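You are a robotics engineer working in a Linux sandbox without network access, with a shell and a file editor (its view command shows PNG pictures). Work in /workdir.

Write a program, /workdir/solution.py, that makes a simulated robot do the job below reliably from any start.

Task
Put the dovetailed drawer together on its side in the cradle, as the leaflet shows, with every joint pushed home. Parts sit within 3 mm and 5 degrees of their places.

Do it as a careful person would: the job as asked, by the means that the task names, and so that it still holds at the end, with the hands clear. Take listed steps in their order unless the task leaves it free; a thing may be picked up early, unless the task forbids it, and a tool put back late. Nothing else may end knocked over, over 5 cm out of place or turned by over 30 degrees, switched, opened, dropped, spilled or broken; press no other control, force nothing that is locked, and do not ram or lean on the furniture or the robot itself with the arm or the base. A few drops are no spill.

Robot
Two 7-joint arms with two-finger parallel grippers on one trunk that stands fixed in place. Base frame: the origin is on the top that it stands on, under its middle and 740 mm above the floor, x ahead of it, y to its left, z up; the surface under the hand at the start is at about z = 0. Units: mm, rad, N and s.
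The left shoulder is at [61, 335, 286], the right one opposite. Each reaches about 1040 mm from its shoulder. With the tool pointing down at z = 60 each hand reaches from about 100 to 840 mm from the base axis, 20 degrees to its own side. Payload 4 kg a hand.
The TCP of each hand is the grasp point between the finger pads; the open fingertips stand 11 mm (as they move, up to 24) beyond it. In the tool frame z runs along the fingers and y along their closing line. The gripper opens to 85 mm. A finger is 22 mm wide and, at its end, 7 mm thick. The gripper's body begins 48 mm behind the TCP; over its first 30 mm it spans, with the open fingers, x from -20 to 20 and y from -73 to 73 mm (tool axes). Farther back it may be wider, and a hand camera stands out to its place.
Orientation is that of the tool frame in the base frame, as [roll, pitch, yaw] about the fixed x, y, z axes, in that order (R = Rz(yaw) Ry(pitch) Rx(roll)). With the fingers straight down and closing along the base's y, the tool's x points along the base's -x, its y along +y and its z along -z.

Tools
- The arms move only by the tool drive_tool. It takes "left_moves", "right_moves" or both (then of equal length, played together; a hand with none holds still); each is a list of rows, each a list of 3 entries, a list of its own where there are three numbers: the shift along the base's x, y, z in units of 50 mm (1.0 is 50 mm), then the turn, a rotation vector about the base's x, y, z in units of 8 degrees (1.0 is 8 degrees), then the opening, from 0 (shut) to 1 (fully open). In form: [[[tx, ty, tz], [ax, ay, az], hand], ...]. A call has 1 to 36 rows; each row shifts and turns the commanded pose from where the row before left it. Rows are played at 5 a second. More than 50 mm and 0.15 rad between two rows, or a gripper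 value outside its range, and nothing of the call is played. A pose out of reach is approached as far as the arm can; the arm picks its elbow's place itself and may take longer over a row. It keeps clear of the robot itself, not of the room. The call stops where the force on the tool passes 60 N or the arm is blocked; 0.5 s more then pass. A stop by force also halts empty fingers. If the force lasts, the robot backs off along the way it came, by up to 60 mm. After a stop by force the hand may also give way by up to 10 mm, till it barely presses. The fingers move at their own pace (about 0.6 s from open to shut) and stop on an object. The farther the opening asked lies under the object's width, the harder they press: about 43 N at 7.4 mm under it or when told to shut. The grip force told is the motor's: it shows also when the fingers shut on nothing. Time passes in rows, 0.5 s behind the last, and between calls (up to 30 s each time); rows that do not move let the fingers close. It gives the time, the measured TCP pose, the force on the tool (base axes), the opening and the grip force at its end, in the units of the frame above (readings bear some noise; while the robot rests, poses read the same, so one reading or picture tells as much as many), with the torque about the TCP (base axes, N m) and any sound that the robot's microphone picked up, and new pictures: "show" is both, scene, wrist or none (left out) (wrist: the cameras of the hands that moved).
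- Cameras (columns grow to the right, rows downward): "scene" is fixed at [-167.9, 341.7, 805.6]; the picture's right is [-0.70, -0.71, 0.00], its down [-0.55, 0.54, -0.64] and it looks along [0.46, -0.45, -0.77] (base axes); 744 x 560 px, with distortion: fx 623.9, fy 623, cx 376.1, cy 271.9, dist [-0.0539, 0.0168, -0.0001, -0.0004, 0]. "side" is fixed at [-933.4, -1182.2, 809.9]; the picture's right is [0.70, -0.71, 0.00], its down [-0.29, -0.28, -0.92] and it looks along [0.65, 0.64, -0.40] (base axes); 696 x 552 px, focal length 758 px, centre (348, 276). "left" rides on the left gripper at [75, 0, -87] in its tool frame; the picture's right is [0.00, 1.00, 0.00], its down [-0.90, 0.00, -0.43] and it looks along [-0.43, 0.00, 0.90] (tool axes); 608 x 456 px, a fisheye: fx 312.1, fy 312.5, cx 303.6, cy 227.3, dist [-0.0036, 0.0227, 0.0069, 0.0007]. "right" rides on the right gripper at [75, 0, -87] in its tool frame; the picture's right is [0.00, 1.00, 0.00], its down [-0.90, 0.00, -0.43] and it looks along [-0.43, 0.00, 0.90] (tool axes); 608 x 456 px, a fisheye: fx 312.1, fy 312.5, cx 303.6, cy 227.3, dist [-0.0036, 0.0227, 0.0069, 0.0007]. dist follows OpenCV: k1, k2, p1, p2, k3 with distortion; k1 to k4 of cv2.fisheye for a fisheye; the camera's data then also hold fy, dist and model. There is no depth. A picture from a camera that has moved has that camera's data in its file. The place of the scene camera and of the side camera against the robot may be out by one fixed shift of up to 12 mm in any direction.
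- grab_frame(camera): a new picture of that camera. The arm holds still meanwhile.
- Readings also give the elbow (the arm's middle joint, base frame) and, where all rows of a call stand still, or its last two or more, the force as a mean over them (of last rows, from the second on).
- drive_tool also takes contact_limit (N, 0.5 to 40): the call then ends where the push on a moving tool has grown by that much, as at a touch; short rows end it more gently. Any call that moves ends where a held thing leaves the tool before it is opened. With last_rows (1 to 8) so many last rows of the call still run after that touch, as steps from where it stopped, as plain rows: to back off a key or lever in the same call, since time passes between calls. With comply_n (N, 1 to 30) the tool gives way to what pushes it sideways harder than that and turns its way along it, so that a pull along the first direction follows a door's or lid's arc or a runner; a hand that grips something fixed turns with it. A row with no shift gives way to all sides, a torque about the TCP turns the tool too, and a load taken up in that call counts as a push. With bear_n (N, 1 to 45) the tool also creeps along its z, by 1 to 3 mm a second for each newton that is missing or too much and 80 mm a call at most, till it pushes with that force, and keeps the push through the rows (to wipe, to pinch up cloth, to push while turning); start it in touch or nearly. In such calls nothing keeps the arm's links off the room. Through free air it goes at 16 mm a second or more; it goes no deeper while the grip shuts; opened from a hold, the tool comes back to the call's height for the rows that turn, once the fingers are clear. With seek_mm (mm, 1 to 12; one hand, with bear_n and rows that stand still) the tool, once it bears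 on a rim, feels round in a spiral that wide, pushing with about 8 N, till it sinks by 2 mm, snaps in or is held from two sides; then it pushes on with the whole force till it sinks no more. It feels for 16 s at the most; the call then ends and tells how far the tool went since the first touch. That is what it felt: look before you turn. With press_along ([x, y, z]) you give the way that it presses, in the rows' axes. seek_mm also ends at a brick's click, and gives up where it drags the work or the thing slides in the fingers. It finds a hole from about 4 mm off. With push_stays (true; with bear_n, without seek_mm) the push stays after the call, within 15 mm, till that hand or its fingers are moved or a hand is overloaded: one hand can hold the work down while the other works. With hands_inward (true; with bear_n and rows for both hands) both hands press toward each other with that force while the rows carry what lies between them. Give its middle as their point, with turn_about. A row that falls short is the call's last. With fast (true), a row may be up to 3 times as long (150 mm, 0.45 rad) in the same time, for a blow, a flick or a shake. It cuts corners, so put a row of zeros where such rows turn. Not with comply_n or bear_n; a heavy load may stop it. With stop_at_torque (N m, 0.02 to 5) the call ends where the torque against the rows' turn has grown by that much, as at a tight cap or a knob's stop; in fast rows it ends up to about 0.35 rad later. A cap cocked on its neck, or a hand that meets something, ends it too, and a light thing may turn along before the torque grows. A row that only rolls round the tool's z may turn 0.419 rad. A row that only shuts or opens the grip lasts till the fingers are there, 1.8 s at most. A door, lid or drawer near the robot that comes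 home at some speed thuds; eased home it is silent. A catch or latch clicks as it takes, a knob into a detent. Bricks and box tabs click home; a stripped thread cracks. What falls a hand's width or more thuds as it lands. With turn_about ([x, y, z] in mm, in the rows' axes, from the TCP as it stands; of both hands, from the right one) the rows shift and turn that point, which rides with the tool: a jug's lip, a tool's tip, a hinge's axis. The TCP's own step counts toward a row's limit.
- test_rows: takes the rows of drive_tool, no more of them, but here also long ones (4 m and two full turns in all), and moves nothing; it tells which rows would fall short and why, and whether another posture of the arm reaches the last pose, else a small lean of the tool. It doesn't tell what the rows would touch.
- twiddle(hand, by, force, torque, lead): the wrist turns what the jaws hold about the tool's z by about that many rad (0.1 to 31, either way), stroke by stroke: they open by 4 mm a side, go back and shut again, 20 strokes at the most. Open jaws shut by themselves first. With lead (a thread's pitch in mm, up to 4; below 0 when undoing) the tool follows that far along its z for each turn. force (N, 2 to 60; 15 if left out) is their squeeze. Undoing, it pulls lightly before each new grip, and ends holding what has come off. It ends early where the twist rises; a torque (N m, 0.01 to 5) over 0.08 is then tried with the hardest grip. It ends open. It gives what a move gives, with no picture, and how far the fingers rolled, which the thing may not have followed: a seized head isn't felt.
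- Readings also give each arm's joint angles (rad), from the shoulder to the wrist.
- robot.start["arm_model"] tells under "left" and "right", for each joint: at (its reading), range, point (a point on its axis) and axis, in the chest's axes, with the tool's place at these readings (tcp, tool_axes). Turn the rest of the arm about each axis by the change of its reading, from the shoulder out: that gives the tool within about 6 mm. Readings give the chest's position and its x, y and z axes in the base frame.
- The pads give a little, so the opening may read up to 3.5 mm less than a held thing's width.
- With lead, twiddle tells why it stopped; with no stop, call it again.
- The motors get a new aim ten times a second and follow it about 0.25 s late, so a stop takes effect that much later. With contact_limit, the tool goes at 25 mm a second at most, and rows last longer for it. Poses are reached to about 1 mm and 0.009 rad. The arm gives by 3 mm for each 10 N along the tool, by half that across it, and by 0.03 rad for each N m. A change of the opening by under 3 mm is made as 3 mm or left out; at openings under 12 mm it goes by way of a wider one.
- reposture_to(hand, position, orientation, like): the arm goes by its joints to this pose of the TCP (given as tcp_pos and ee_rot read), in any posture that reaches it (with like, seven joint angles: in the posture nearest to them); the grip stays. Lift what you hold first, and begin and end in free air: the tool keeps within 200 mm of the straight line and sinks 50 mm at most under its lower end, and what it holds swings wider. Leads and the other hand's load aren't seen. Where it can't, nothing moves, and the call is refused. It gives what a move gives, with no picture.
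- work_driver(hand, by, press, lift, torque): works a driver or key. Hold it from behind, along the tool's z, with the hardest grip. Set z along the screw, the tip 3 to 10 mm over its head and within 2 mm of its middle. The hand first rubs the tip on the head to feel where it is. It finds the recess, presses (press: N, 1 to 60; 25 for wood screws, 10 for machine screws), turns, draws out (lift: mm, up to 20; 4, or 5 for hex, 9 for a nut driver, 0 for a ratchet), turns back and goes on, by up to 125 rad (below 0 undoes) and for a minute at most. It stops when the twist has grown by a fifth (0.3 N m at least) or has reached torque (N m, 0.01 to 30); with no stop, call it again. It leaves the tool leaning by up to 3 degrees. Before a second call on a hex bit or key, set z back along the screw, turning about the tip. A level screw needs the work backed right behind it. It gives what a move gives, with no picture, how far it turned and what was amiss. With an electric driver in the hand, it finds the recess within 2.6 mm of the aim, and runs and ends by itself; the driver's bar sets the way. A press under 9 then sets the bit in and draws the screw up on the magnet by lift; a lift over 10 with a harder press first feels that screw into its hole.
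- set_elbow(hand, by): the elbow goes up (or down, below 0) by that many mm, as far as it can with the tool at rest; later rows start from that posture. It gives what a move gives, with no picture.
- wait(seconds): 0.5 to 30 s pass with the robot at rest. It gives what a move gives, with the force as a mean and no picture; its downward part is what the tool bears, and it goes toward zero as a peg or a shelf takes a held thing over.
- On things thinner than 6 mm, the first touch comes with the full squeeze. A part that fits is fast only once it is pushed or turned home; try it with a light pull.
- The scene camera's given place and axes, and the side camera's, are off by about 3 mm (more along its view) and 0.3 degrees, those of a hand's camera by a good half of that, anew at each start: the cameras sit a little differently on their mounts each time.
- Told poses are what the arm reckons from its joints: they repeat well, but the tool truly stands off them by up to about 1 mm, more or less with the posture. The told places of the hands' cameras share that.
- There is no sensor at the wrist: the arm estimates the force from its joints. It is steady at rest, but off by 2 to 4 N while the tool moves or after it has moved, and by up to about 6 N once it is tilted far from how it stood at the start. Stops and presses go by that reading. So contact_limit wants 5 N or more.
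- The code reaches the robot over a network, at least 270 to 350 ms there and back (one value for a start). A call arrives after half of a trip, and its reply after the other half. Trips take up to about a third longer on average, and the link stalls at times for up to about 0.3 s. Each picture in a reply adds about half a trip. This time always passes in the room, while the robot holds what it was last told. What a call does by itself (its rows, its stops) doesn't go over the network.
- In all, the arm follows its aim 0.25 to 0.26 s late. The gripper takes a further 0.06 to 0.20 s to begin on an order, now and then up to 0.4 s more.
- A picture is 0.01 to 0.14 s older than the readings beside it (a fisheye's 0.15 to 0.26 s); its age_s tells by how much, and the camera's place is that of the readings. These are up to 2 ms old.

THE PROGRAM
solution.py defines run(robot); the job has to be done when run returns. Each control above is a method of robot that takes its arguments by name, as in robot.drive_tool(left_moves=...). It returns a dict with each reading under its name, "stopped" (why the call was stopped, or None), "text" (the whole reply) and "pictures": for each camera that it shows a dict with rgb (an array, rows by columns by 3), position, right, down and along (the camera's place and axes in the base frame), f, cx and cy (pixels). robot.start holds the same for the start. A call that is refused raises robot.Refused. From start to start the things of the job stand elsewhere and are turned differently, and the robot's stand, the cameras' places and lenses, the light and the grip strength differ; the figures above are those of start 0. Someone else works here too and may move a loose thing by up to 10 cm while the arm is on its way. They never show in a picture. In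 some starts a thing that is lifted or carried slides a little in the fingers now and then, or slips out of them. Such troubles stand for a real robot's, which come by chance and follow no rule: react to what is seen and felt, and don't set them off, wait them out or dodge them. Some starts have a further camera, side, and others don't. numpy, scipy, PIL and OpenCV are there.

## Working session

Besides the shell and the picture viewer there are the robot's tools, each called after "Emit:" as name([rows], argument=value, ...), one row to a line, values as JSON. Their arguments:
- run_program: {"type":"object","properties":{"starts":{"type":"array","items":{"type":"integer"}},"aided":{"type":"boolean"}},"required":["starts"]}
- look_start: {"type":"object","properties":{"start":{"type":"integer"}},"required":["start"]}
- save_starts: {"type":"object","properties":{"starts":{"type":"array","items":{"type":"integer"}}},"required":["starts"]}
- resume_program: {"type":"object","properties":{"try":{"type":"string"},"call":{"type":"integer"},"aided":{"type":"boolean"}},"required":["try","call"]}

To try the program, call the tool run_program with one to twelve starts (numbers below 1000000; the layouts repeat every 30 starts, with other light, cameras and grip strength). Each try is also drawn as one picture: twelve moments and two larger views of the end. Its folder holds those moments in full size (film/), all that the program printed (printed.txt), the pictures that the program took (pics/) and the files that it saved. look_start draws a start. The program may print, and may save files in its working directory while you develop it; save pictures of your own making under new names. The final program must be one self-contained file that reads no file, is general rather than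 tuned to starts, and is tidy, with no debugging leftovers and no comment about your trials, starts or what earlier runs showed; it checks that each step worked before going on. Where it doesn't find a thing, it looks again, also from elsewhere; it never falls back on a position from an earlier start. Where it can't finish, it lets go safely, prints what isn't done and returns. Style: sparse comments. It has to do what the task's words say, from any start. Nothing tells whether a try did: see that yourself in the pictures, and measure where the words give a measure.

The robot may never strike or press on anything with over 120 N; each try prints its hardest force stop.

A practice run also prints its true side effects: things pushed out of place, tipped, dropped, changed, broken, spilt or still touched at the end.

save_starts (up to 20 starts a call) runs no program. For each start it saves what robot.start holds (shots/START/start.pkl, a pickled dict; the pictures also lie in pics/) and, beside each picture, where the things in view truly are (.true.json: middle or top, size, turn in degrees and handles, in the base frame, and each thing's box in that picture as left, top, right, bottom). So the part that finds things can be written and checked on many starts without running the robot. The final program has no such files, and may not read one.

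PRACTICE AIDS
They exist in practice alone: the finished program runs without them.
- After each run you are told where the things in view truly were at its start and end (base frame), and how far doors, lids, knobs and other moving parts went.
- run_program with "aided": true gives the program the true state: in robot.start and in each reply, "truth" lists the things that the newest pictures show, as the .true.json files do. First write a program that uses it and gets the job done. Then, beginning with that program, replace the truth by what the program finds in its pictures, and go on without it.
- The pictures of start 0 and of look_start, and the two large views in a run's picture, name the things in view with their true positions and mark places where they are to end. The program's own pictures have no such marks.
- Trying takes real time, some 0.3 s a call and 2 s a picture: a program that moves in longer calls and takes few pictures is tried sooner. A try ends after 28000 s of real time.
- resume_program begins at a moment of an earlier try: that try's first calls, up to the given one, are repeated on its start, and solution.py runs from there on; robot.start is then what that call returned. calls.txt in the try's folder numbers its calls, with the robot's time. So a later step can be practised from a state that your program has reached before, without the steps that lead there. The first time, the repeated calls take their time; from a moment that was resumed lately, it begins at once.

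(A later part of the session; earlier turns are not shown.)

```bash
cd /workdir && cat src/c_fit.py src/e_find.py
```

```text
# ---------------------------------------------------------------- pictures

class View:
    """A picture from a hand's fisheye camera; points are given in the camera's frame."""

    def __init__(self, picture):
        self.rgb = np.asarray(picture["rgb"])[..., :3].astype(np.float32)
        u, _, v = np.linalg.svd(np.array([picture["right"], picture["down"], picture["along"]], float).T)
        self.told = pose(picture["position"], u @ v)
        self.focal = np.array([picture["f"], picture["fy"]])
        self.centre = np.array([picture["cx"], picture["cy"]])
        self.dist = np.asarray(picture["dist"], float)
        self.size = np.array(self.rgb.shape[1::-1])
        self.shares = None

    def stretch(self, angle):
        a2, k = angle * angle, self.dist
        return 1 + a2 * (k[0] + a2 * (k[1] + a2 * (k[2] + a2 * k[3])))

    def project(self, P):
        r = np.hypot(P[..., 0], P[..., 1]) + 1e-9
        angle = np.minimum(np.arctan2(r, P[..., 2]), 1.5)
        return P[..., :2] * (angle * self.stretch(angle) / r)[..., None] * self.focal + self.centre

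    def rays(self, uv):
        flat = (uv - self.centre) / self.focal
        angle = r = np.linalg.norm(flat, axis=-1, keepdims=True) + 1e-9
        for _ in range(6):
            angle = r / self.stretch(angle)
        return np.concatenate([flat / r * np.sin(angle), np.cos(angle)], -1)

    def shows(self, uv, margin=4):
        inside = ((uv > margin) & (uv < self.size - 1 - margin)).all(-1)
        return inside & (np.linalg.norm((uv - self.centre) / self.focal, axis=-1) < 1.12)


def sample(image, uv):
    flat = uv.reshape(-1, 2).astype(np.float32)
    padded = np.zeros((-(-len(flat) // 512) * 512 or 512, 2), np.float32)
    padded[:len(flat)] = flat
    out = cv2.remap(image, padded.reshape(-1, 512, 2), None, cv2.INTER_LINEAR, borderMode=cv2.BORDER_REPLICATE)
    return out.reshape(len(padded), -1)[:len(flat)].reshape(uv.shape[:-1] + image.shape[2:])


def visible_edges(view, shape, T, blockers=()):
    """Edge samples of a shape that the camera sees; T and the blockers' poses are in its frame."""
    P = shape.points + 0.12 * shape.outward
    keep = np.flatnonzero(view.shows(view.project(apply(T, P))))
    keep = keep[shape.entry(inv(T)[:3, 3], P[keep]) > 1]
    for solid, S in blockers:
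        to_solid = inv(S)
        keep = keep[solid.entry(to_solid[:3, 3], apply(to_solid @ T, P[keep] + 0.5 * shape.outward[keep])) > 1]
    uv = view.project(apply(T, shape.points[keep]))
    step = view.project(apply(T, shape.points[keep] + 0.5 * shape.along[keep])) - uv
    long_enough = np.linalg.norm(step, axis=1) * np.linalg.norm(apply(T, shape.points[keep]), axis=1) > 25
    normal = unit(step)[:, ::-1] * (1, -1)
    return keep[long_enough], uv[long_enough], normal[long_enough]


def crowded(uv, normal, gap=2.2):
    """Which samples have another edge running too close beside them to be told apart."""
    out = np.zeros(len(uv), bool)
    i, j = cKDTree(uv).query_pairs(4.0, output_type="ndarray").T
    across = np.abs(((uv[j] - uv[i]) * normal[i]).sum(1))
    close = (np.abs((normal[i] * normal[j]).sum(1)) > 0.9) & (across > 0.35) & (across < gap)
    out[i[close]] = out[j[close]] = True
    return out


def find_edges(view, uv, normal, reach):
    """Offset along each normal to the likeliest colour step, and how clear that step is."""
    s = np.arange(-np.ceil(2 * reach) - 2, np.ceil(2 * reach) + 2.1, 0.5)
    tangent = normal[:, ::-1] * (1, -1)
    lines = uv[:, None] + s[None, :, None] * normal[:, None]
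    colour = sum(sample(view.rgb, lines + t * tangent[:, None]) for t in (-1.2, 0, 1.2)) / 3
    slope = np.linalg.norm(ndimage.gaussian_filter1d(colour, 1.3, axis=1, order=1), axis=2) * 2
    contrast = slope / (colour.mean(2) + 45)
    peak = np.zeros(slope.shape, bool)
    peak[:, 2:-2] = ((slope[:, 1:-1] >= slope[:, :-2]) & (slope[:, 1:-1] > slope[:, 2:]))[:, 1:-1]
    clear = np.clip((contrast - 0.025) / 0.09, 0, 1)
    best = np.clip((peak * clear * (1 + np.minimum(contrast, 0.5)) * np.exp(-0.5 * (s / reach) ** 2)).argmax(1), 1, len(s) - 2)
    n = np.arange(len(uv))
    a, b, c = slope[n, best - 1], slope[n, best], slope[n, best + 1]
    offset = s[best] + 0.25 * np.clip((a - c) / np.minimum(a - 2 * b + c, -1e-6), -1, 1)
    return offset, (peak * clear)[n, best]


class Fit:
    """Moves parameters until the edges of shapes lie on the edges in the pictures.

    layout(x) lists (view, shape, pose in the camera's frame, blockers); spread is each
    parameter's prior deviation about zero.
    """

    def __init__(self, layout, spread, reaches=(5, 3.5, 2.5, 1.8, 1.2, 1.0, 1.0), start=None):
        spread = np.asarray(spread, float)
        x = np.zeros(len(spread)) if start is None else np.array(start, float)
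        delta = np.minimum(spread * 1e-2, 1e-3)
        for reach in reaches:
            self.matches = []
            for view, shape, T, blockers in layout(x):
                index, uv, normal = visible_edges(view, shape, T, blockers)
                offset, clear = find_edges(view, uv, normal, reach)
                weight = clear * np.where(crowded(uv, normal), 0.15, 1)
                # errors along one edge go together, so long edges count less for each sample
                weight /= np.sqrt(1 + np.bincount(shape.line[index], minlength=1)[shape.line[index]] / 6)
                self.matches.append((index, uv + offset[:, None] * normal, normal, weight, clear))
            weight = np.concatenate([m[3] for m in self.matches])
            r = self.residuals(layout(x))
            J = np.array([(self.residuals(layout(x + d)) - r) / d.sum() for d in np.diag(delta)]).T
            noise, step = max(0.45, 0.45 * reach), np.zeros(len(x))
            for _ in range(4):
                w = weight / noise ** 2 / (1 + ((r + J @ step) / (1.3 * noise)) ** 2) ** 2
                H = (J.T * w) @ J + np.diag(spread ** -2.0)
                step = -np.linalg.solve(H, (J.T * w) @ r + x / spread ** 2)
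            x = x + step
        self.x, self.covariance = x, np.linalg.inv(H)
        self.errors = self.residuals(layout(x))
        hit = np.concatenate([np.minimum(1, 2 * m[4]) for m in self.matches]) * np.exp(-0.5 * (self.errors / 0.9) ** 2)
        self.hits = np.split(hit, np.cumsum([len(m[0]) for m in self.matches])[:-1])
        self.count = len(hit)
        self.quality = hit.sum() / (len(hit) + 10)
        self.evidence = (hit - 0.4).sum()

    def residuals(self, placed):
        return np.concatenate([((view.project(apply(T, shape.points[index])) - target) * normal).sum(1)
                               for (view, shape, T, _), (index, target, normal, *_) in zip(placed, self.matches)])


# ---------------------------------------------------------------- finding things

# Colours against the grey top, as rows of log brightness, log red/green and log green/blue.
COLOURS = {
    "grey": [(-3.0, 0.02, 0.0), (-0.3, 0.0, -0.01), (0.15, -0.01, -0.02)],
    "white": [(0.3, -0.04, -0.07), (0.6, -0.05, -0.1)],
    "maple": [(-1.1, 0.21, 0.35), (-0.4, 0.15, 0.3), (0.0, 0.1, 0.23), (0.3, 0.03, 0.12), (0.5, 0.0, 0.04)],
    "beech": [(-1.7, 0.36, 0.5), (-0.8, 0.3, 0.42), (-0.3, 0.23, 0.3), (0.0, 0.17, 0.21), (0.25, 0.12, 0.14)],
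    "walnut": [(-2.2, 0.45, 0.36), (-1.1, 0.31, 0.22), (-0.6, 0.22, 0.13), (-0.25, 0.15, 0.04)],
    "cherry": [(-1.7, 0.59, 0.44), (-1.0, 0.55, 0.41), (-0.4, 0.41, 0.28), (0.15, 0.24, 0.15)],
}
WOOD = ("maple", "beech", "walnut", "cherry")
SURE, GOOD, FAIR = 0.76, 0.62, 0.48
REACH = np.array([(40, -640), (560, 440)], float)
HALF_TURNS = [pose(R=np.diag(d)) for d in ((1, 1, 1), (1, -1, -1), (-1, 1, -1), (-1, -1, 1))]
COMPASS = np.arange(24) * 15 * DEG
ATTITUDES = np.array([np.eye(3), turn(90 * DEG * X), turn(90 * DEG * Y)])


def outline_mask(view, solid, T):
    """Half-size mask of where a solid at T (camera frame) stands in the picture."""
    mask = np.zeros(view.size[::-1] // 2, np.uint8)
    for corners, hull in zip(solid.pieces, solid.hulls):
        P = apply(T, np.vstack([corners, corners[hull.simplices].mean(1)]))
        if P[:, 2].min() > 5:
            cv2.fillConvexPoly(mask, cv2.convexHull(np.round(view.project(P) / 2).astype(np.int32)), 1)
    return cv2.dilate(mask, np.ones((3, 3), np.uint8)) > 0


def colour_shares(view):
    """Half-size maps of how likely each pixel is of each colour; all zero where the hand hides the view."""
    if view.shares is None:
        rgb = cv2.resize(view.rgb, None, fx=0.5, fy=0.5, interpolation=cv2.INTER_AREA)
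        logs = np.log(rgb + 3)
        colour = np.dstack([logs[..., 1], logs[..., 0] - logs[..., 1], logs[..., 1] - logs[..., 2]])
        uv = np.dstack(np.meshgrid(*[2 * np.arange(n) + 0.5 for n in view.size // 2]))
        seen = view.shows(uv, 0) & ~outline_mask(view, *view.hand)
        camera = inv(view.from_base)
        rays = view.rays(uv) @ camera[:3, :3].T
        ground = camera[:2, 3] - rays[..., :2] * camera[2, 3] / np.minimum(rays[..., 2:], -0.01)
        on_top = seen & ((ground > REACH[0]) & (ground < REACH[1] - 100)).all(-1)
        pixels = colour[on_top if on_top.sum() > 3000 else seen]
        top = np.array([5.0, 0.04, 0.1])
        for width in (0.14, 0.1, 0.06, 0.06):
            apart = np.linalg.norm((pixels - top) * (0.15, 1, 0.7), axis=1)
            top = np.median(pixels[apart <= max(width, np.quantile(apart, 0.05))], axis=0)
        light, red, yellow = np.moveaxis(colour - top, 2, 0)
        likely = {}
        for name, rows in COLOURS.items():
            at, reds, yellows = np.array(rows).T
            wide = (1 if name in WOOD else 0.7) * (1 + 0.5 * np.maximum(0, -light))
            far = (((red - np.interp(light, at, reds)) / 0.035) ** 2 + ((yellow - np.interp(light, at, yellows)) / 0.055) ** 2) \
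                / wide ** 2 + ((light - np.clip(light, at[0], at[-1])) / 0.15) ** 2
            likely[name] = (1 + far / 8) ** -5
        total = sum(likely.values()) + 1e-9
        # burnt-out pixels have lost most of their hue: they are pale wood or paper
        burnt = np.clip((rgb[..., 1] - 238) / 10, 0, 1)
        pale = np.interp(rgb[..., 1] - rgb[..., 2], (0, 25), (0.55, 1))
        view.shares = {name: (seen * ((1 - burnt) * p / total + burnt * {"maple": pale, "white": 1 - pale}.get(name, 0))).astype(np.float32)
                       for name, p in likely.items()}
    return view.shares


def skin(centre, half, step):
    """Points on a box's faces, with normals as long as the area that each stands for."""
    points, normals = [], []
    counts = np.ceil(2 * np.asarray(half) / step).astype(int)
    for axis, sign in itertools.product(range(3), (1, -1)):
        lines = [h * ((2 * np.arange(n) + 1) / n - 1) for h, n in zip(half, counts)]
        lines[axis] = [sign * half[axis]]
        P = box(*lines)
        points.append(P + centre)
        normals.append(np.tile(sign * np.eye(3)[axis] * 4 * np.prod(half) / half[axis] / len(P), (len(P), 1)))
    return np.vstack(points), np.vstack(normals)


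class Thing:
    """paint lists boxes (centre, half sizes, colours) that make up its coarse look; alike are
    the half turns that leave it unchanged, unlike those that only its details tell apart."""

    def __init__(self, name, shape, paint, alike=(0,), unlike=(0,), home=None, entry=0):
        self.name, self.shape, self.paint, self.home, self.entry = name, shape, paint, home, entry
        self.alike, self.unlike = [HALF_TURNS[i] for i in alike], [HALF_TURNS[i] for i in unlike]
        self.half = np.array(paint[0][1], float)
        self.bounds = np.vstack([box(*np.c_[np.subtract(c, h), np.add(c, h)]) for c, h, _ in paint])
        self.body = Solid(np.split(self.bounds, len(paint)))
        self.core = skin(paint[0][0], np.maximum(0.1, self.half - 4), 8)[0]
        self.colours = {c for _, _, colours in paint for c in colours}
        self.loose, self.pose, self.fitted, self.leans = home is not None, None, False, False


class Search:
    """Looks for the poses at which a thing's coarse look covers the most pixels of its colour."""

    def __init__(self, thing, views, known):
        self.thing, self.views, self.rng = thing, views, np.random.default_rng(0)
        self.maps = []
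        for view in views:
            shares = colour_shares(view)
            claims = [(other.colours, outline_mask(view, other.body, view.from_base @ other.pose)) for other in known]
            covered = sum((mask for _, mask in claims), np.zeros(shares["grey"].shape)) > 0
            maps = []
            for _, _, colours in thing.paint:
                worth = 0
                for colour, share in shares.items():
                    claimed = sum((mask for own, mask in claims if colour in own), np.zeros(share.shape)) > 0
                    gain = np.where(claimed, 0.15, 1) * colours[colour] if colour in colours else \
                        np.where(covered, 0.1, 1) * (-1 if colour == "grey" else -0.3)
                    worth = worth + gain * share
                maps.append(np.pad(worth.astype(np.float32), 1))
            self.maps.append(maps)

    def worth(self, k, patch, P):
        uv = np.clip((self.views[k].project(P) + 0.5) / 2 + 1, 0, self.views[k].size // 2 + 1).astype(int)
        return self.maps[k][patch][uv[..., 1], uv[..., 0]]

    def score(self, p, R, step):
        total = np.zeros(len(p))
        for patch, (centre, half, _) in enumerate(self.thing.paint):
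            points, normals = (a.astype(np.float32) for a in skin(centre, half, step))
            for k, view in enumerate(self.views):
                at = apply(view.from_base, p).astype(np.float32)
                near = np.flatnonzero(view.shows(view.project(at), -80))
                turned = (view.from_base[:3, :3] @ R[near]).astype(np.float32).transpose(0, 2, 1)
                P = points @ turned + at[near, None]
                area = np.maximum(0, -((normals @ turned) * P).sum(2)) / (P * P).sum(2) ** 1.5
                total[near] += (area * self.worth(k, patch, P)).sum(1) * view.focal.prod()
        return total

    def settle(self, p, R, rise):
        low = (R[:, 2] @ self.thing.bounds.T).min(1)
        p[:, :2] = np.clip(p[:, :2], *REACH)
        p[:, 2] = np.clip(p[:, 2], -low, rise - low)
        return p, R

    def scatter(self, count, attitudes, rise):
        R = attitudes[self.rng.integers(len(attitudes), size=12 * count)]
        p, R = self.settle(np.c_[self.rng.uniform(*REACH, (len(R), 2)), np.zeros(len(R))], R, 0)
        p[:, 2] += np.maximum(0, self.rng.uniform(-rise, rise, len(p))) * (rise > 40)
        worths = np.array([self.worth(k, 0, apply(view.from_base, p)) for k, view in enumerate(self.views)])
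        chance = np.maximum(0, worths.sum(0) / ((worths != 0).sum(0) + 0.5)) ** 2 + 1e-4
        pick = self.rng.choice(len(p), count, p=chance / chance.sum())
        return p[pick], Rotation.from_rotvec(np.outer(self.rng.uniform(0, 2 * np.pi, count), Z)).as_matrix() @ R[pick]

    def distinct(self, p, R, scores, count):
        ends = np.hstack([p, (np.abs(R) * self.thing.half).reshape(-1, 9)])
        chosen, left = [], np.argsort(-scores)
        while len(left) and len(chosen) < count:
            chosen.append(left[0])
            left = left[np.linalg.norm(ends[left] - ends[left[0]], axis=1) > 22]
        return p[chosen], R[chosen], scores[chosen]

    def best(self, attitudes, lean, rise, count=3, brood=14):
        size = self.thing.half.max()
        p, R = self.scatter(4000, attitudes, rise)
        scores = self.score(p, R, size / 2)
        for keep, spread, step in ((30, 12, size / 3), (12, 6, size / 5), (6, 3, size / 9), (count + 1, 1.5, size / 12)):
            p, R, _ = self.distinct(p, R, scores, keep)
            scores = self.score(p, R, step)
            for _ in range(8):
                shape = (len(p) * brood, 6)
                noise = self.rng.normal(size=shape) * self.rng.choice([0, 0, 0.5, 1.2, 3], shape) * spread
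                Q = R.repeat(brood, 0)
                turns = Rotation.from_rotvec(noise[:, 3:] * (lean, lean, 1) / (size + 20)).as_matrix()
                q, Q = self.settle(p.repeat(brood, 0) + (Q @ noise[:, :3, None])[..., 0], turns @ Q, rise)
                tried = self.score(q, Q, step).reshape(-1, brood)
                better = np.flatnonzero(tried.max(1) > scores)
                pick = brood * better + tried.argmax(1)[better]
                p[better], R[better], scores[better] = q[pick], Q[pick], tried.max(1)[better]
        p, R, scores = self.distinct(p, R, scores, count)
        return [pose(a, b) for a, b, s in zip(p, R, scores) if s > max(0, 0.3 * scores[0])]


def supported(thing, T, known, shift, tilt):
    """The pose and its spread, given that a board on its edge has that edge level, on the top or in a slot."""
    if not thing.loose:
        return T, [shift, shift, 1, 0.003, 0.003, tilt]
    spread = [shift] * 3 + [tilt] * 3
    thin, *others = np.argsort(thing.half)
    edge, post = sorted(others, key=lambda axis: abs(T[2, axis]))
    if abs(T[2, edge]) < 0.07 and abs(T[2, post]) > 0.9:
        normal = np.cross(T[:3, edge], T[:3, post])
        T, spread[3 + thin] = pose(T[:3, 3], turn(-np.arctan(T[2, edge] / T[2, post]) * normal) @ T[:3, :3]), 0.003
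        slotted = thing.shape is PANEL or any(k.shape is BLOCK and (np.abs(apply(inv(k.pose), T[:3, 3])) < k.half)[:2].all()
                                              for k in known)
        gap = apply(T, thing.shape.corners)[:, 2].min() - SLOT_FLOOR * slotted
        if abs(gap) < 6:
            T, spread[post] = shifted(T, -gap * Z), 0.3
    return T, spread


def fit_pose(thing, T, views, known, spread, pivot=np.eye(4), start=np.zeros(6)):
    """Fits a thing's edges near the pose T; the fit also gets the pose, and how much of it has the thing's colour."""
    def placed(x):
        return T @ pivot @ twist(x) @ inv(pivot)

    def layout(x):
        at, slack = placed(x), np.r_[0, 0, x[6:]].reshape(-1, 2)
        return [(view, thing.shape, pose([*off, 0]) @ view.from_base @ at, hidden)
                for view, hidden, off in zip(views, blockers, slack)]

    blockers = [[view.hand] + [(k.body, view.from_base @ k.pose) for k in known] for view in views]
    slack = np.full(2 * len(views) - 2, 0.8)
    fit = Fit(layout, np.r_[spread, slack], (5, 3.5, 2.5, 1.8, 1.2, 1.0), np.r_[start, 0 * slack])
    fit.pose = placed(fit.x)
    fit.colour = colour_match(thing, [item[:1] + item[2:] for item in layout(fit.x)])
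    points = apply(fit.pose, thing.core)
    buried = np.min([points[:, 2]] + [k.shape.gaps(apply(inv(k.pose), points)) for k in known], axis=0) < -1.5
    fit.merit = fit.quality * min(1, fit.colour / (0.7 if thing.loose else 0.5)) * max(0, 1 - 1.5 * buried.mean())
    fit.layout = layout
    return fit


def refine(thing, T, views, known, shift=5.0, tilt=0.1):
    T, spread = supported(thing, T, known, shift, tilt)
    return fit_pose(thing, T, views, known, spread)


def colour_match(thing, sights):
    points, normals = skin(*thing.paint[0][:2], 6)
    right = seen = 0
    for view, T, blockers in sights:
        P = apply(T, points)
        facing = -(normals @ T[:3, :3].T * unit(P)).sum(1)
        keep = (facing > 0) & view.shows(view.project(P))
        for solid, S in blockers:
            keep &= solid.entry(inv(S)[:3, 3], apply(inv(S), P)) > 1
        u, v = (view.project(P[keep]) / 2).astype(int).T
        shares = colour_shares(view)
        right += sum(shares[colour][v, u] for colour in thing.colours) @ facing[keep]
        seen += sum(share[v, u] for share in shares.values()) @ facing[keep]
    return right / (seen + 1)


def best_views(T, views, count):
    def cost(view):
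        P = apply(view.from_base, T[:3, 3])
        solid, S = view.hand
        hidden = not view.shows(view.project(P), 15) or solid.entry(inv(S)[:3, 3], apply(inv(S), P[None]))[0] < 1
        return np.linalg.norm(P) + 1000 * hidden
    return sorted(views, key=cost)[:count]


def rests(thing, T):
    """Whether a thing stays at this pose on the bare top."""
    corners = apply(T, thing.shape.corners)
    feet = corners[corners[:, 2] < 4, :2] - T[:2, 3]
    return (feet @ [np.cos(COMPASS), np.sin(COMPASS)]).max(0, initial=-9).min() > -2


def polish(thing, fit, views, known, hops, flips=True):
    """Tries the other ways round, and starts the fit again from poses nearby while it is poor."""
    rng = np.random.default_rng(0)
    for hop in range(hops + 1):
        if flips and (hop in (0, hops) or fit.merit > SURE):
            fit = max([fit] + [refine(thing, fit.pose @ flip, views, known) for flip in thing.unlike[1:]],
                      key=lambda f: f.evidence + 30 * (f.pose[2, 2] > 0.9) + 60 * rests(thing, f.pose))
        if fit.merit > SURE or hop == hops:
            return fit
        nudge = rng.normal(size=6) * rng.choice([0, 1], 6) * (7, 7, 7, 0.08, 0.08, 0.08)
        fit = max(fit, refine(thing, fit.pose @ twist(nudge * (1 if thing.loose else np.array([1, 1, 0, 0, 0, 1]))), views, known),
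                  key=lambda f: f.merit)


def locate(thing, views, known, guess=None):
    """The best fit of a thing: under the pose that it fell from, else as it usually stands, else lying in any way."""
    search, best = Search(thing, views, known), None
    stances = [(ATTITUDES[:1], 0, 10), (ATTITUDES, 0, 10), (ATTITUDES, 1, 32), (ATTITUDES, 1, 70), (ATTITUDES, 1, 150)]
    rounds = (search.best(*stance) for stance in (stances if thing.loose else [(ATTITUDES[:1], 0, 0)] * 3))
    if guess is not None:
        rounds = itertools.chain([[shifted(guess, -drop * Z) for drop in range(0, 40, 5)]], rounds)
    for poses in rounds:
        fits = [refine(thing, T, best_views(T, views, 4), known) for T in poses]
        for fit in sorted(fits, key=lambda f: -f.merit)[:2]:
            if fit.merit > 0.15:
                fit = polish(thing, fit, best_views(fit.pose, views, 4), known, 8)
                best = fit if best is None or fit.merit > best.merit else best
                if best.merit > GOOD:
                    return best
    return best


def make_things():
    """Everything to be found, large things first; homes are in the lower side's frame."""
    board = (HALF_WIDTH, BOARD / 2, INNER_HEIGHT / 2 + 8)
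    middle, end, every, o = BOARD / 2 + INNER_HEIGHT / 2, HALF_LENGTH - BOARD / 2 + 0.5, (0, 1, 2, 3), (0, 0, 0)
    maple, beech, pale = {"maple": 1, "beech": 0.2}, {"beech": 1}, {"maple": 1, "beech": 1}
    plate = [((0, y, -10), (47, 8, 4), {"walnut": 3, "cherry": 2}) for y in (-116, 116)]
    things = [
        Thing("cradle", CRADLE, [((0, 0, -5), (44, 108, 7), pale), ((0, 0, 4), (27, 85, 2), maple)] + plate, unlike=(0, 3)),
        Thing("slotted block", BLOCK, [(o, (100, 37.5, 15), beech)]),
        Thing("bottom", PANEL, [(o, (2, 85, 51), pale)], alike=every, home=pose([19, 0, middle - 0.3]), entry=112),
        Thing("panel block", PANEL_BLOCK, [(o, (27.5, 60, 15), beech)]),
        *[Thing(name + " divider", DIVIDER, [(o, (22, 4, 52), {"cherry": 1})], alike=every,
                home=pose([-6.6, y, middle - 0.6]), entry=GROOVE_DEPTH) for name, y in (("first", HOUSING), ("second", -HOUSING))],
        Thing("upper side", UPPER, [(o, (HALF_WIDTH, HALF_LENGTH - 2, BOARD / 2), maple)], unlike=every,
              home=pose([0, 0, 2 * middle]), entry=PIN_LENGTH),
        Thing("back", BACK, [(o, board, maple)], unlike=every, home=pose([0, -end, middle]), entry=PIN_LENGTH),
        Thing("front", FRONT, [(o, board, {"walnut": 1})], unlike=every, home=pose([0, end, middle]), entry=PIN_LENGTH),
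        Thing("board rest", REST, [((0, 0, -3.5), (58, 7, 3.5), beech)] + [((x, 0, 0), (7, 34, 7), beech) for x in (-65, 65)])]
    return {thing.name: thing for thing in things}
```

```bash
cd /workdir && cat src/f_plan.py; cat tools/x_debug.py tools/x_drop.py tools/b.sh tools/bd.sh tools/n.sh
```

```text
# ---------------------------------------------------------------- choosing grasps

def column(x, y, radius, top):
    return prism([(x + radius * np.cos(t), y + radius * np.sin(t)) for t in np.arange(10) * np.pi / 5], (0, top))


STAND = Shape([box((-60, 72), (-45, 45), (0, 105)), column(0, 0, 26, 450),
               column(61, 335, 55, 340), column(61, -335, 55, 340)], step=8)
HEADROOM, TALL = 31, 280


@functools.lru_cache(maxsize=None)
def hand_solid(width):
    return Solid(hand_pieces(width) + WRIST_PIECES)


class Grasp:
    """A way to hold a part: hold is its pose in the tool's frame, span its thickness between the pads;
    a part that is taken askew may roll to a narrower one."""

    def __init__(self, hold, span, narrowest, cost):
        self.hold, self.span, self.least, self.cost = hold, span, narrowest - 3.6, cost
        self.opening = int(min(85, span + 22))


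def grasps(part, T):
    """The ways to hold a part that lies at T, with the tool coming from above."""
    R, corners = T[:3, :3], apply(T, part.shape.corners if part.shape is not FRONT else BACK.corners)
    thin, wide, long = R.T[np.argsort(part.half)]
    frames = [(thin, long, 0), (thin, wide, 0), (wide, long, 0)]
    if abs(long[2]) < 0.6 and min(abs(thin[2]), abs(wide[2])) > 0.2:
        frames.append((unit(np.cross(long, Z)), long, 3))
    for closing, along, skew in frames + [(wide, thin, 0)]:
        down = np.cross(closing, along)
        down *= -np.sign(down[2])
        span, length, depth = (np.ptp(corners @ axis) for axis in (closing, along, down))
        if span > 70 or down[2] > -0.5:
            continue
        across = (corners @ closing).max() - span / 2 - T[:3, 3] @ closing
        top = (corners @ down).min() - T[:3, 3] @ down
        pad = pad_pieces(span)[0] * (1, 0, 1)
        room = max(0, length / 2 - 14)
        bites = [depth - 2] if skew else [min(33, depth - 1.5)]
        if part.shape is UPPER and depth < 20:
            bites += [depth + 4, depth + 10]
        offsets = np.linspace(-room, room, 7) if room > 20 and not skew else [0]
        for tilt, side, offset, bite in itertools.product(np.arange(-60, 61, 15) * DEG, (1, -1), offsets, bites):
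            z = turn(tilt * closing) @ down
            axes = np.array([np.cross(side * closing, z), side * closing, z]).T
            if z[2] < -0.45 and not (skew and abs(tilt) > 0.3):
                tip = (pad @ axes.T @ down).max()
                tool = pose(T[:3, 3] + across * closing + offset * along + (top + bite - tip) * down, axes)
                tool[2, 3] += np.clip(1.5 - apply(tool, np.vstack(pad_pieces(span)))[:, 2].min(), 0, 2.5)
                cost = skew + 3 * (span > 20) + max(0, 22 - bite) * (0.1 + 0.15 * abs(tilt))
                yield Grasp(inv(tool) @ T, span, 2 * part.half.min() if skew else span, cost)


class Planner:
    """Rates tool poses by how well they keep off the things around."""

    def __init__(self, part, things):
        self.solids = [(STAND, np.eye(4))] + [(t.shape, t.pose) for t in things]
        self.points = np.vstack([apply(T, shape.points[::2]) for shape, T in self.solids])
        outline = ConvexHull(np.vstack([self.points[:, :2], apply(part.pose, part.bounds)[:, :2]])).equations
        self.far_side = outline[outline[:, 0] > 0.5]

    def cost(self, tool, *widths):
        """Infinite where the hand, at one of these openings, would touch something on its last way in."""
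        if tool[2, 2] > -0.45 or widths[1:] and self.cost(tool, *widths[1:]) == np.inf:
            return np.inf
        hand = hand_solid(int(widths[0]))
        corners = apply(tool, hand.corners)
        if corners[:, 2].min() < 0.8:
            return np.inf
        P = apply(inv(tool), self.points)
        P = P[(np.abs(P[:, :2]) < 110).all(1) & (P[:, 2] < 45)]
        gap = min(hand.gaps(np.vstack([P, P + 25 * Z])).min(initial=30), *[
            shape.gaps(apply(inv(T), corners)).min() for shape, T in self.solids if len(shape.pieces) < 8])
        # what stands beyond the things that were found is unknown, and may be tall
        outside = (corners[corners[:, 2] < TALL, :2] @ self.far_side[:, :2].T + self.far_side[:, 2]).max(initial=0)
        lean = np.arccos(min(1, -tool[2, 2]))
        return np.inf if gap < 1.5 or outside > 85 else 4 / gap + max(0, outside - 50) / 20 + 2 * lean ** 2 + 0.3 * (1 + tool[0, 0])


def fits_in_hand(part, grasp):
    P = apply(grasp.hold, np.vstack([part.shape.points[::3], part.shape.corners]))
    return hand_solid(int(grasp.span) + 8).gaps(P).min() > 1.5 and \
        hand_solid(grasp.opening).gaps(np.vstack([P, P + 12 * Z, P + 24 * Z])).min() > 1.5


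def suits_fitting(part, grasp):
    """Parts go in held from above, and those that stand on edge by their faces."""
    return abs(grasp.hold[2, 2]) > 0.85 and (grasp.span < 20 or part.shape is UPPER)


class Floor:
    """Knows how far each place on the top is from anything that stands there."""

    def __init__(self, views, things):
        self.origin, self.step = np.array([70.0, -520.0]), 8
        cells = np.dstack(np.meshgrid(np.arange(55), np.arange(110), [0], indexing="ij")) * float(self.step) + (*self.origin, 0)
        bare = np.zeros(cells.shape[:2], bool)
        for view in views:
            uv = view.project(apply(view.from_base, cells))
            bare |= view.shows(uv) & (sample(colour_shares(view)["grey"], uv / 2) > 0.6)
        for solid, T in [(STAND, np.eye(4))] + [(t.body, t.pose) for t in things]:
            for piece in solid.pieces:
                edges = ConvexHull(apply(T, piece)[:, :2]).equations
                bare &= (cells[..., :2] @ edges[:, :2].T + edges[:, 2]).max(-1) > 0
        self.room = self.step * ndimage.distance_transform_edt(np.pad(bare, 1))[1:-1, 1:-1]
        self.spots = cells[::3, ::3].reshape(-1, 3)

    def places(self, part, R, count=3):
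        """The roomiest places for a part that is turned by R, each with a cost."""
        corners = part.shape.corners @ R.T
        outline = skin((0, 0, 0), part.half, 25)[0] @ R.T
        cells = ((self.spots[:, None] + outline)[..., :2] - self.origin) / self.step
        room = ndimage.map_coordinates(self.room, np.moveaxis(cells, 2, 0), order=1).min(1)
        costs = 60 / np.clip(room, 1, 70) + np.linalg.norm((self.spots[:, :2] - (290, 0)) * (2, 1), axis=1) / 300
        chosen = []
        for k in np.argsort(costs):
            if room[k] > 14 and len(chosen) < count and all(np.linalg.norm(self.spots[k] - self.spots[j]) > 70 for j in chosen):
                chosen.append(k)
        return [(costs[k], pose(self.spots[k] - corners[:, 2].min() * Z, R)) for k in chosen]

import pickle, time, traceback
np.set_printoptions(precision=2,suppress=True,linewidth=250)
LOG=[]; CALLS=[0]; OUT=open('notes.txt','w'); T0=time.time()
def fmt(v):
    if isinstance(v,Fit): return 'q%.2f'%v.quality+(' c%.2f m%.2f'%(v.colour,v.merit) if hasattr(v,'merit') else '')+' n%d'%v.count
    if isinstance(v,np.ndarray) and v.shape==(6,): return '[%.2f %.2f %.2f | %.0f %.0f %.0f]'%tuple(v*[1,1,1,1e3,1e3,1e3])
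    if isinstance(v,(list,tuple)): return '('+' '.join(map(fmt,v))+')'
    if isinstance(v,(float,np.floating)): return '%.2f'%v
    return str(v)
def note(tag,name='',**k):
    lay=k.pop('layout',None)
    OUT.write('#%d v%d %s %s '%(CALLS[0],len(LOG)-1,tag,name)+' '.join(f'{a}={fmt(b)}' for a,b in k.items())+'\n'); OUT.flush()
    if lay is not None:
        names={id(v):n for n,v in globals().items() if isinstance(v,Shape)}
        pl=lay(k['fit'].x)
        for v,_,_,_ in pl:
            if tag!='review' or 'overlay' not in LOG[v.index][2]: LOG[v.index][2]['overlay']=[]
        for (v,sh,T,_),m,h in zip(pl,k['fit'].matches,k['fit'].hits): LOG[v.index][2]['overlay'].append((names[id(sh)],T,m[0],h))
_view=Hand.view
def view(self):
    v=_view(self); v.index=len(LOG); d=dict(v.__dict__); d['rgb']=v.rgb.astype(np.uint8); d['hand']=None
    job=JOB[0]
    LOG.append(('view',d,dict(hand=self.name,width=self.width,truth=self.reply.get('truth'),load=self.load and self.load.name,hold=self.hold,call=CALLS[0],
        things={n:(t.pose,t.fitted) for n,t in job.things.items()})))
    return v
Hand.view=view
_accept=Job.accept
def accept(self,thing,fit):
    ok=_accept(self,thing,fit)
    note('accept',thing.name,ok=ok,**({} if fit is None else dict(fit=fit,pose=twist_of(fit.pose))))
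    return ok
Job.accept=accept
_play=Hand.play
def play(self,*a,**k):
    r=_play(self,*a,**k)
    if r and 'changed by as much' not in r: note('STOP',r,f=self.force)
    extra=[l for l in self.reply['text'].split('\n') if any(w in l for w in ('thud','click','sound','slid','slip','heard'))]
    if extra: note('TEXT',str(extra))
    return r
Hand.play=play
class Counting:
    def __init__(s,r): s.r=r; s.start=r.start; s.Refused=r.Refused
    def __getattr__(s,n):
        f=getattr(s.r,n)
        def g(**k):
            CALLS[0]+=1; r=f(**k)
            if n=='test_rows' and 'short' in r['text']: note('TEST',r['text'][:420].replace('\n',' '))
            return r
        return g
JOB=[None]
def run(robot):
    try:
        JOB[0]=Job(Counting(robot))
        if 'STATE' in globals(): experiment(JOB[0],begin(JOB[0]))
        else: JOB[0].run()
        print('fitted',[int(p.fitted) for p in JOB[0].parts],'calls',CALLS[0],'views',len(LOG))
    except Exception: print(traceback.format_exc()[-700:])
    finally: pickle.dump(LOG,open('log.pkl','wb'))

# forced drops, for practice only
_lift=Job.lift; DROPPED=set()
def lift(hand):
    _lift(hand); job=JOB[0]; part=hand.load
    if part.name in FORCE and part.name not in DROPPED:
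        DROPPED.add(part.name); rng=np.random.default_rng(int(abs(hand.tool[:3,3].sum())*1000))
        top=job.raised(hand.aim,job.bulk(part,hand.hold)); f=rng.uniform(0,1.4)
        hand.move(shifted(hand.aim,min(f,1)*(top-hand.aim)[:3,3]),rest=0)
        if f>1: hand.move(shifted(hand.aim,np.r_[(f-1)*(job.cradle.pose-hand.aim)[:2,3],0]),rest=0)
        note('FORCED',part.name,f=f)
        hand.grip(hand.width+5); hand.grip(0); hand.play([hand.aim]*3)
Job.lift=staticmethod(lift)
cd /workdir; cat src/*.py tools/x_debug.py > solution.py; python -m pyflakes solution.py 2>/dev/null; python -c "import ast;ast.parse(open('/workdir/solution.py').read())"
cd /workdir; (cat src/*.py tools/x_debug.py; echo "FORCE=$1"; cat tools/x_drop.py) > solution.py
# n.sh RUN FROM COUNT : the main lines of a run's notes
grep -E "plan|SETB|FORCED|STOP|REFUS|down|grip|met |via|review|accept (${4:-zzz})" runs/$1/notes.txt | sed 's/it found no way there; nothing moved//; s/\.[0-9][0-9]\([] ]\)/\1/g' | cut -c1-150 | tail -n +$2 | head -$3
```

```bash
cd /workdir && sed -n 1,330p src/g_job.py
```

```text
# ---------------------------------------------------------------- the job

ORDER = ("front", "back", "bottom", "first divider", "second divider", "upper side")
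RAILS = Solid(cradle_pieces())
LOOKOUTS = {"right": [(410, -360), (410, -110), (230, -130), (230, -430)],
            "left": [(410, 300), (410, 80), (230, 60), (230, 250)]}
PARKING = {"left": pose([300, 450, 360], DOWN), "right": pose([300, -520, 360], DOWN)}
DRAWER_TOP = 129
PATIENCE = 14
# how far a fitted part may shift and turn about its foot
PLAYS = {FRONT: (0.3, 0.6, 0.2, 0.01, 0.003, 0.008), BACK: (0.3, 0.6, 0.2, 0.01, 0.003, 0.008),
         PANEL: (0.3, 0.5, 0.2, 0.002, 0.004, 0.002), DIVIDER: (1.5, 0.25, 0.2, 0.003, 0.003, 0.006),
         UPPER: (0.5, 1, 0.5, 0.005, 0.005, 0.004)}
# how far along x and y a part is swayed when it stands on something short of its seat
SWEEPS = {FRONT: (0.3, 0.6), BACK: (0.3, 0.6), PANEL: (1.1, 0), DIVIDER: (0, 0.9), UPPER: (0.8, 0.8)}


class Job:
    def __init__(self, robot):
        self.hands = [Hand(robot, "right"), Hand(robot, "left")]
        self.things = make_things()
        self.cradle, self.parts = self.things["cradle"], [self.things[name] for name in ORDER]
        self.views, self.sights, self.frame = [], [], None
        self.rng, self.doubt = np.random.default_rng(0), 0

    def known(self, *but):
        held = [hand.load for hand in self.hands]
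        return [t for t in self.things.values() if t.pose is not None and t not in but and t not in held]

    def fitted(self):
        return [part for part in self.parts if part.fitted]

    # ---- getting about

    @staticmethod
    def bulk(load=None, hold=None):
        """Corners of the hand and its load, in the tool's frame."""
        points = hand_solid(85).corners
        return np.vstack([points, apply(hold, load.bounds)]) if load else points

    def skyline(self):
        return max([DRAWER_TOP] + [apply(t.pose, t.bounds)[:, 2].max() for t in self.known()])

    def raised(self, tool, bulk, extra=0):
        """The pose above, at which the hand and its load pass over everything."""
        return shifted(tool, max(0, self.skyline() + HEADROOM + extra - apply(tool, bulk)[:, 2].min()) * Z)

    def sweeps_clear(self, hand, start, end, bulk):
        swept = np.array([apply(hand.arm.tool_at(q), bulk) for q in np.linspace(start, end, 16)])
        low = swept[swept[..., 2] < TALL]
        return swept[..., 2].min() > self.skyline() + 9 and STAND.gaps(swept.reshape(-1, 3)).min() > 8 and \
            low[:, 0].max(initial=0) < max(swept[[0, -1], :, 0].max(), 400) + 15

    def cross(self, hand, goal, *then):
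        """Gets above the goal, or gives the rows that do; None if there is no way."""
        bulk = self.bulk(hand.load, hand.hold)
        for extra in (0, 45, 90, 135):
            start, end = (self.raised(T, bulk, extra) for T in (hand.aim, goal))
            joints = hand.arm.posture([end, goal, *then])[1]
            if joints is None:
                return None
            if np.abs(joints - hand.joints).max() < 0.45:
                return hand.path(hand.aim, start) + [start] + hand.path(start, end) + [end]
            short = start[2, 3] > hand.aim[2, 3] + 1 and hand.play(hand.path(hand.aim, start))
            if self.sweeps_clear(hand, hand.joints, joints, bulk) and hand.swing(end, joints):
                note("swing", hand.name, extra=extra, t=hand.reply["time_s"])
                return [end]
            if short:
                break
        return None

    def travel(self, hand, goal, *then, show=None):
        """Up, across and down to the goal, in a posture that suits the poses to come; False if out of reach."""
        for other in self.hands:
            if other is not hand and goal is not PARKING[hand.name]:
                self.park(other)
        joints = hand.arm.posture([goal, *then])[1]
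        if joints is None:
            return False
        way = self.cross(hand, goal, *then)
        for share in (0.5, 0.25, 0.75):
            if way is None:
                spin = spin_of(hand.arm.tool_at(hand.joints + share * (joints - hand.joints))[:3, :3] @ DOWN)
                y = hand.aim[1, 3] + share * (goal[1, 3] - hand.aim[1, 3])
                note("via", hand.name, share=share, y=y, spin=spin)
                self.drive(hand, self.cross(hand, pose([300, 0.7 * y + 0.3 * hand.arm.shoulder[1], 250], turn(spin * Z) @ DOWN)) or [])
                way = self.cross(hand, goal, *then)
        arrived = bool(way) and self.drive(hand, way + hand.path(way[-1], goal) + [goal], show)
        if not arrived and goal is not PARKING[hand.name]:
            hand.arm.barred.append(goal)
        return arrived

    @staticmethod
    def drive(hand, poses, show=None):
        """False if the poses are out of reach."""
        stopped = hand.play(poses, show)
        if stopped and stopped != OUT_OF_REACH:
            raise Setback(f"the {hand.name} hand was stopped on its way: {stopped}")
        return not stopped or close(hand.tool, poses[-1], 4, 0.03)

    def rise(self, hand):
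        goal = self.raised(hand.aim, self.bulk(hand.load, hand.hold))
        if goal[2, 3] > hand.aim[2, 3] + 1:
            hand.move(goal, pace=20, rest=0)

    def park(self, hand):
        spot = PARKING[hand.name]
        if not (close(hand.aim, spot, 20, 0.5) or self.travel(hand, spot)):
            hand.move(shifted(hand.aim, 80 * unit((spot - hand.aim)[:3, 3])), pace=10, contact_limit=8)
            self.travel(hand, spot)

    def nearest_hand(self, point):
        return min(self.hands, key=lambda hand: np.linalg.norm((hand.tool[:3, 3] + hand.arm.shoulder) / 2 - point))

    def look_from(self, hand, spot):
        self.rise(hand)
        hand.opening = 1
        for yaw in (0, -0.4, 0.4, -0.8, 0.8):
            if self.travel(hand, pose(spot, turn(yaw * Z) @ DOWN), show="wrist"):
                return [hand.view()]
        return []

    def look_round(self, point):
        hand = min(self.hands, key=lambda h: np.linalg.norm(h.arm.shoulder - point))
        return [view for x, y in point[:2] + [(-20, -70), (-20, 70), (60, 0)]
                for view in self.look_from(hand, [np.clip(x, 160, 430), y, 250])]

    # ---- finding

    def survey(self, lost=None, last=None):
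        """Looks over the whole top, and closely round where a thing was lost; finds all that has moved or is missing."""
        dx, dy = self.rng.uniform((-40, -40), (10, 40)) if self.views else (0, 0)
        self.views = [view for hand in self.hands for x, y in LOOKOUTS[hand.name]
                      for view in self.look_from(hand, [x + dx, y + dy, 330])]
        if last is not None:
            self.views += self.look_round(last[:3, 3] + (dx, dy, 0))
        for thing in self.known(self.cradle, *self.fitted()):
            if not self.follow(thing, best_views(thing.pose, self.views, 4)):
                thing.pose = None
        for thing in self.things.values():
            if thing.pose is None:
                self.accept(thing, locate(thing, self.views, self.known(), last if thing is lost else None))

    def accept(self, thing, fit):
        if fit is None or fit.merit < (GOOD if thing is self.cradle else FAIR if thing.loose else 0.3):
            return False
        thing.pose = fit.pose
        return True

    def follow(self, thing, views, flips=True):
        """Updates a thing's pose if these views show it near where it was."""
        known = self.known(thing)
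        return self.accept(thing, polish(thing, refine(thing, thing.pose, views, known, 4, 0.05), views, known, 4, flips))

    def find(self, thing):
        last, thing.pose = thing.pose, None
        for _ in range(3):
            self.survey(thing, last)
            if thing.pose is not None:
                return
        raise Setback(f"the {thing.name} is nowhere to be seen")

    # ---- checking

    def examine(self, part, views):
        """Fits a part as it may stand in its joints: at home, too high or leaning."""
        spread = np.multiply(PLAYS[part.shape], (1.5, 1.5, 0, 1, 1, 1)) + (0, 0, 5, 0.08 * (part.shape is not PANEL), 0, 0)
        starts = [(rise, 0) for rise in (0, GROOVE_DEPTH, PIN_LENGTH) if rise <= part.entry]
        starts += [(0, lean) for lean in (-0.2, -0.13, -0.06, 0.06, 0.13, 0.2) if part.half[1] < 50]
        home, known, foot = self.frame @ part.home, self.known(part), pose(-part.half[2] * Z)
        fit = max((fit_pose(part, home, views, known, spread, foot, (0, 0, rise, lean, 0, 0)) for rise, lean in starts),
                  key=lambda f: f.evidence)
        for flip in part.unlike[1:]:
            turned = fit_pose(part, fit.pose @ flip, views, known, PLAYS[part.shape])
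            if turned.evidence > fit.evidence + 40:
                fit.pose, fit.merit = turned.pose, 0
        return fit

    def review(self):
        """Looks into the drawer from its open side, and notes which parts lean or are out of their joints."""
        if not self.fitted() or self.strays():
            return
        centre, upper = self.cradle.pose[:3, 3], self.parts[-1]
        hand = self.nearest_hand(centre)
        views = [view for dy in (-45, 45) for view in self.look_from(hand, [centre[0] - 50, centre[1] + dy, 210])]
        self.frame = fit_pose(self.cradle, self.cradle.pose, views, self.known(self.cradle), [1.5, 1.5, 0.7, 0.002, 0.002, 0.004]).pose
        covered = self.parts[2:5] if upper.fitted else []
        for part in self.fitted():
            part.pose = self.frame @ part.home
        for part in [p for p in self.fitted() if p not in covered]:
            fit = self.examine(part, views)
            rise, lean = fit.x[2], abs(fit.x[3])
            part.pose, part.leans = fit.pose, lean > 2 * DEG and part is not upper
            part.fitted = fit.merit > FAIR and rise + lean * HALF_LENGTH * (part is upper) < 2.2
            note("review", part.name, fit=fit, layout=fit.layout, off=fit.x[:6], ok=part.fitted, leans=part.leans)
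            if not part.fitted:
                print(f"The {part.name} isn't home.")
        upper.fitted = upper.fitted and all(p.fitted and not p.leans for p in self.parts)

    def straighten(self, part):
        """Shuts the fingers gently round the place where a leaning board should stand."""
        print(f"The {part.name} leans; setting it upright.")
        goal = self.frame @ part.home @ pose((part.half[2] - 6) * Z, DOWN)
        hand, span = self.nearest_hand(goal[:3, 3]), 2 * part.half[1]
        opening = 46 if part.shape is DIVIDER else 66
        self.rise(hand)
        hand.opening = opening / 85
        if not self.travel(hand, shifted(goal, 45 * Z), goal) or hand.move(goal, pace=5, contact_limit=7):
            raise Setback(f"the fingers can't get round the {part.name}")
        for width in np.arange(opening, span - 5, -5):
            hand.grip(width)
        self.release(hand, span)

    # ---- planning

    @staticmethod
    def takes(part, start, planner):
        """The grasps that are free with the part at this pose, with their costs."""
        found = [(g.cost + planner.cost(start @ inv(g.hold), g.opening, g.span), g) for g in grasps(part, start)]
        return [(cost, g) for cost, g in found if cost < np.inf and fits_in_hand(part, g)]

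    def strain(self, hand, part, grasp, start, goal):
        """How awkward the arm's postures are at both ends of a move, and how far its joints turn between them."""
        start, end = (T @ inv(grasp.hold) for T in (start, goal))
        bulk = self.bulk(part, grasp.hold)
        placing, after = hand.arm.posture([self.raised(end, bulk, 45), end])
        taking, before = (0, hand.joints) if hand.load or after is None else \
            hand.arm.posture([self.raised(start, bulk, 45), start @ pose(-100 * Z), start])
        if before is None or after is None:
            return np.inf
        return taking + placing + 0.5 * np.abs(after - before).max() + np.linalg.norm(hand.arm.shoulder - start[:3, 3]) / 500

    def ways(self, part, start, takes, goals, planner, hands):
        """Yields a hand, a grasp and a goal for each goal that can be reached, cheapest first."""
        queue, served = [], set()
        takes, goals = ([(cost + self.doubt * self.rng.random(), item) for cost, item in items] for items in (takes, goals))
        for (i, (taking, grasp)), (j, (placing, goal)) in itertools.product(enumerate(takes), enumerate(goals)):
            tool = goal @ inv(grasp.hold)
            lever = np.linalg.norm(np.cross(tool[:3, 3] - goal[:3, 3], Z))
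            heapq.heappush(queue, (taking + placing + 1.5 * planner.cost(tool, grasp.span + 10, grasp.span) + lever / 25, i, j, -1))
        while queue and queue[0][0] < np.inf:
            cost, i, j, k = heapq.heappop(queue)
            grasp, goal = takes[i][1], goals[j][1]
            if j not in served and k < 0:
                for k, hand in enumerate(hands):
                    heapq.heappush(queue, (cost - 1 + self.strain(hand, part, grasp, start, goal), i, j, k))
            elif j not in served:
                served.add(j)
                yield hands[k], grasp, goal

    def resting_places(self, part):
        """Lists of places to leave a part at: turned as it goes in, tipped over, and lying as it does now."""
        if part.shape is PANEL:
            block = self.things["panel block"]
            slots = [] if block.pose is None else [pose([*block.pose[:2, 3], SLOT_FLOOR + 52], block.pose[:3, :3])]
            return [[(0, slot @ flip) for slot in slots for flip in part.alike]]
        floor = Floor(self.views, self.known(part))
        upright = [flip[:3, :3] for flip in part.alike if flip[0, 0] > 0]
        tipped = [turn(90 * DEG * axis) for axis in ((X, -X) if part.shape is UPPER else (X, Y, -Y))]
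        lying = [part.pose[:3, :3]] * bool(rests(part, part.pose))
        return [[place for R in attitudes for yaw in COMPASS[::2] for place in floor.places(part, turn(yaw * Z) @ R)]
                for attitudes in (upright, tipped, lying)]

    def way_home(self, part, start, takes, planner):
        """A move into the drawer; the front and the back are stood up first, so that their grooves can be seen."""
        if part.shape in (FRONT, BACK) and start[2, 2] < 0.8:
            return None
        homes = [(0, self.cradle.pose @ part.home @ flip) for flip in part.alike]
        return next(self.ways(part, start, [t for t in takes if suits_fitting(part, t[1])], homes, planner, self.hands), None)

    def way_on(self, part, start, takes, planner, stages, hands):
        """A move to a resting place from which the part can go home, if need be by way of earlier stages."""
        for stage, goals in enumerate(stages):
            for way in itertools.islice(self.ways(part, start, takes, goals, planner, hands), 8):
                then = part, way[2], self.takes(part, way[2], planner), planner
                if self.way_home(*then) or self.way_on(*then, stages[:stage], self.hands):
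                    return way
        return None

    def carry(self, part, fit=True):
        """Fits a part if it can be held the right way for that, or else sets it down elsewhere for a better hold."""
        planner = Planner(part, self.known(part))
        state = part, part.pose, self.takes(part, part.pose, planner), planner
        direct = fit and self.way_home(*state)
        way = direct or self.way_on(*state, self.resting_places(part), self.hands)
        if not way:
            raise Setback(f"there is no way to take hold of the {part.name}", part)
        hand, grasp, goal = way
        note("plan", part.name, hand=hand.name, span=grasp.span, direct=bool(direct), start=twist_of(part.pose @ inv(grasp.hold) @ pose(R=DOWN)), end=twist_of(goal @ inv(grasp.hold) @ pose(R=DOWN)))
        self.pick(hand, part, grasp)
        if direct:
            self.insert(hand, part, goal)
        else:
            self.lift(hand)
            self.set_down(hand, part, goal)

    def put_away(self, hand):
        part = hand.load
        part.pose = hand.tool @ hand.hold
        state = part, part.pose, [(0, Grasp(hand.hold, hand.grasp.span, 0, 0))], Planner(part, self.known(part))
        way = self.way_on(*state, self.resting_places(part), [hand])
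        if not way:
            raise Setback(f"there is no place to put the {part.name}")
        self.set_down(hand, part, way[2])

    # ---- handling

    def pick(self, hand, part, grasp):
        self.rise(hand)
        hand.opening, views = grasp.opening / 85, []
        for back in (100, 50):
            before, goal = part.pose, part.pose @ inv(grasp.hold) @ pose(-back * Z)
            if views:
                hand.move(goal, rest=2, show="wrist")
            elif not self.travel(hand, goal, goal @ pose(back * Z), show="wrist"):
                raise Setback(f"the {part.name} is out of reach", part)
            views.append(hand.view())
            seen = self.follow(part, views, flips=False)
            note("approach", part.name, off=twist_of(inv(before) @ part.pose))
            if not seen:
                raise Setback(f"the {part.name} isn't where it was seen", part)
            if not close(part.pose, before, 15, 0.25):
                raise Setback(f"the {part.name} lies otherwise than was thought")
        goal = part.pose @ inv(grasp.hold)
        goal[2, 3] += max(0, 1.5 - apply(goal, hand_solid(int(grasp.span)).corners)[:, 2].min())
        hand.move(goal @ pose(-45 * Z), rest=0)
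        if hand.move(goal, pace=6, contact_limit=8) and np.linalg.norm((hand.tool - goal)[:3, 3]) > 3:
            note("met", part.name, off=twist_of(inv(goal) @ hand.tool), f=hand.force, text=hand.reply["stopped"])
```

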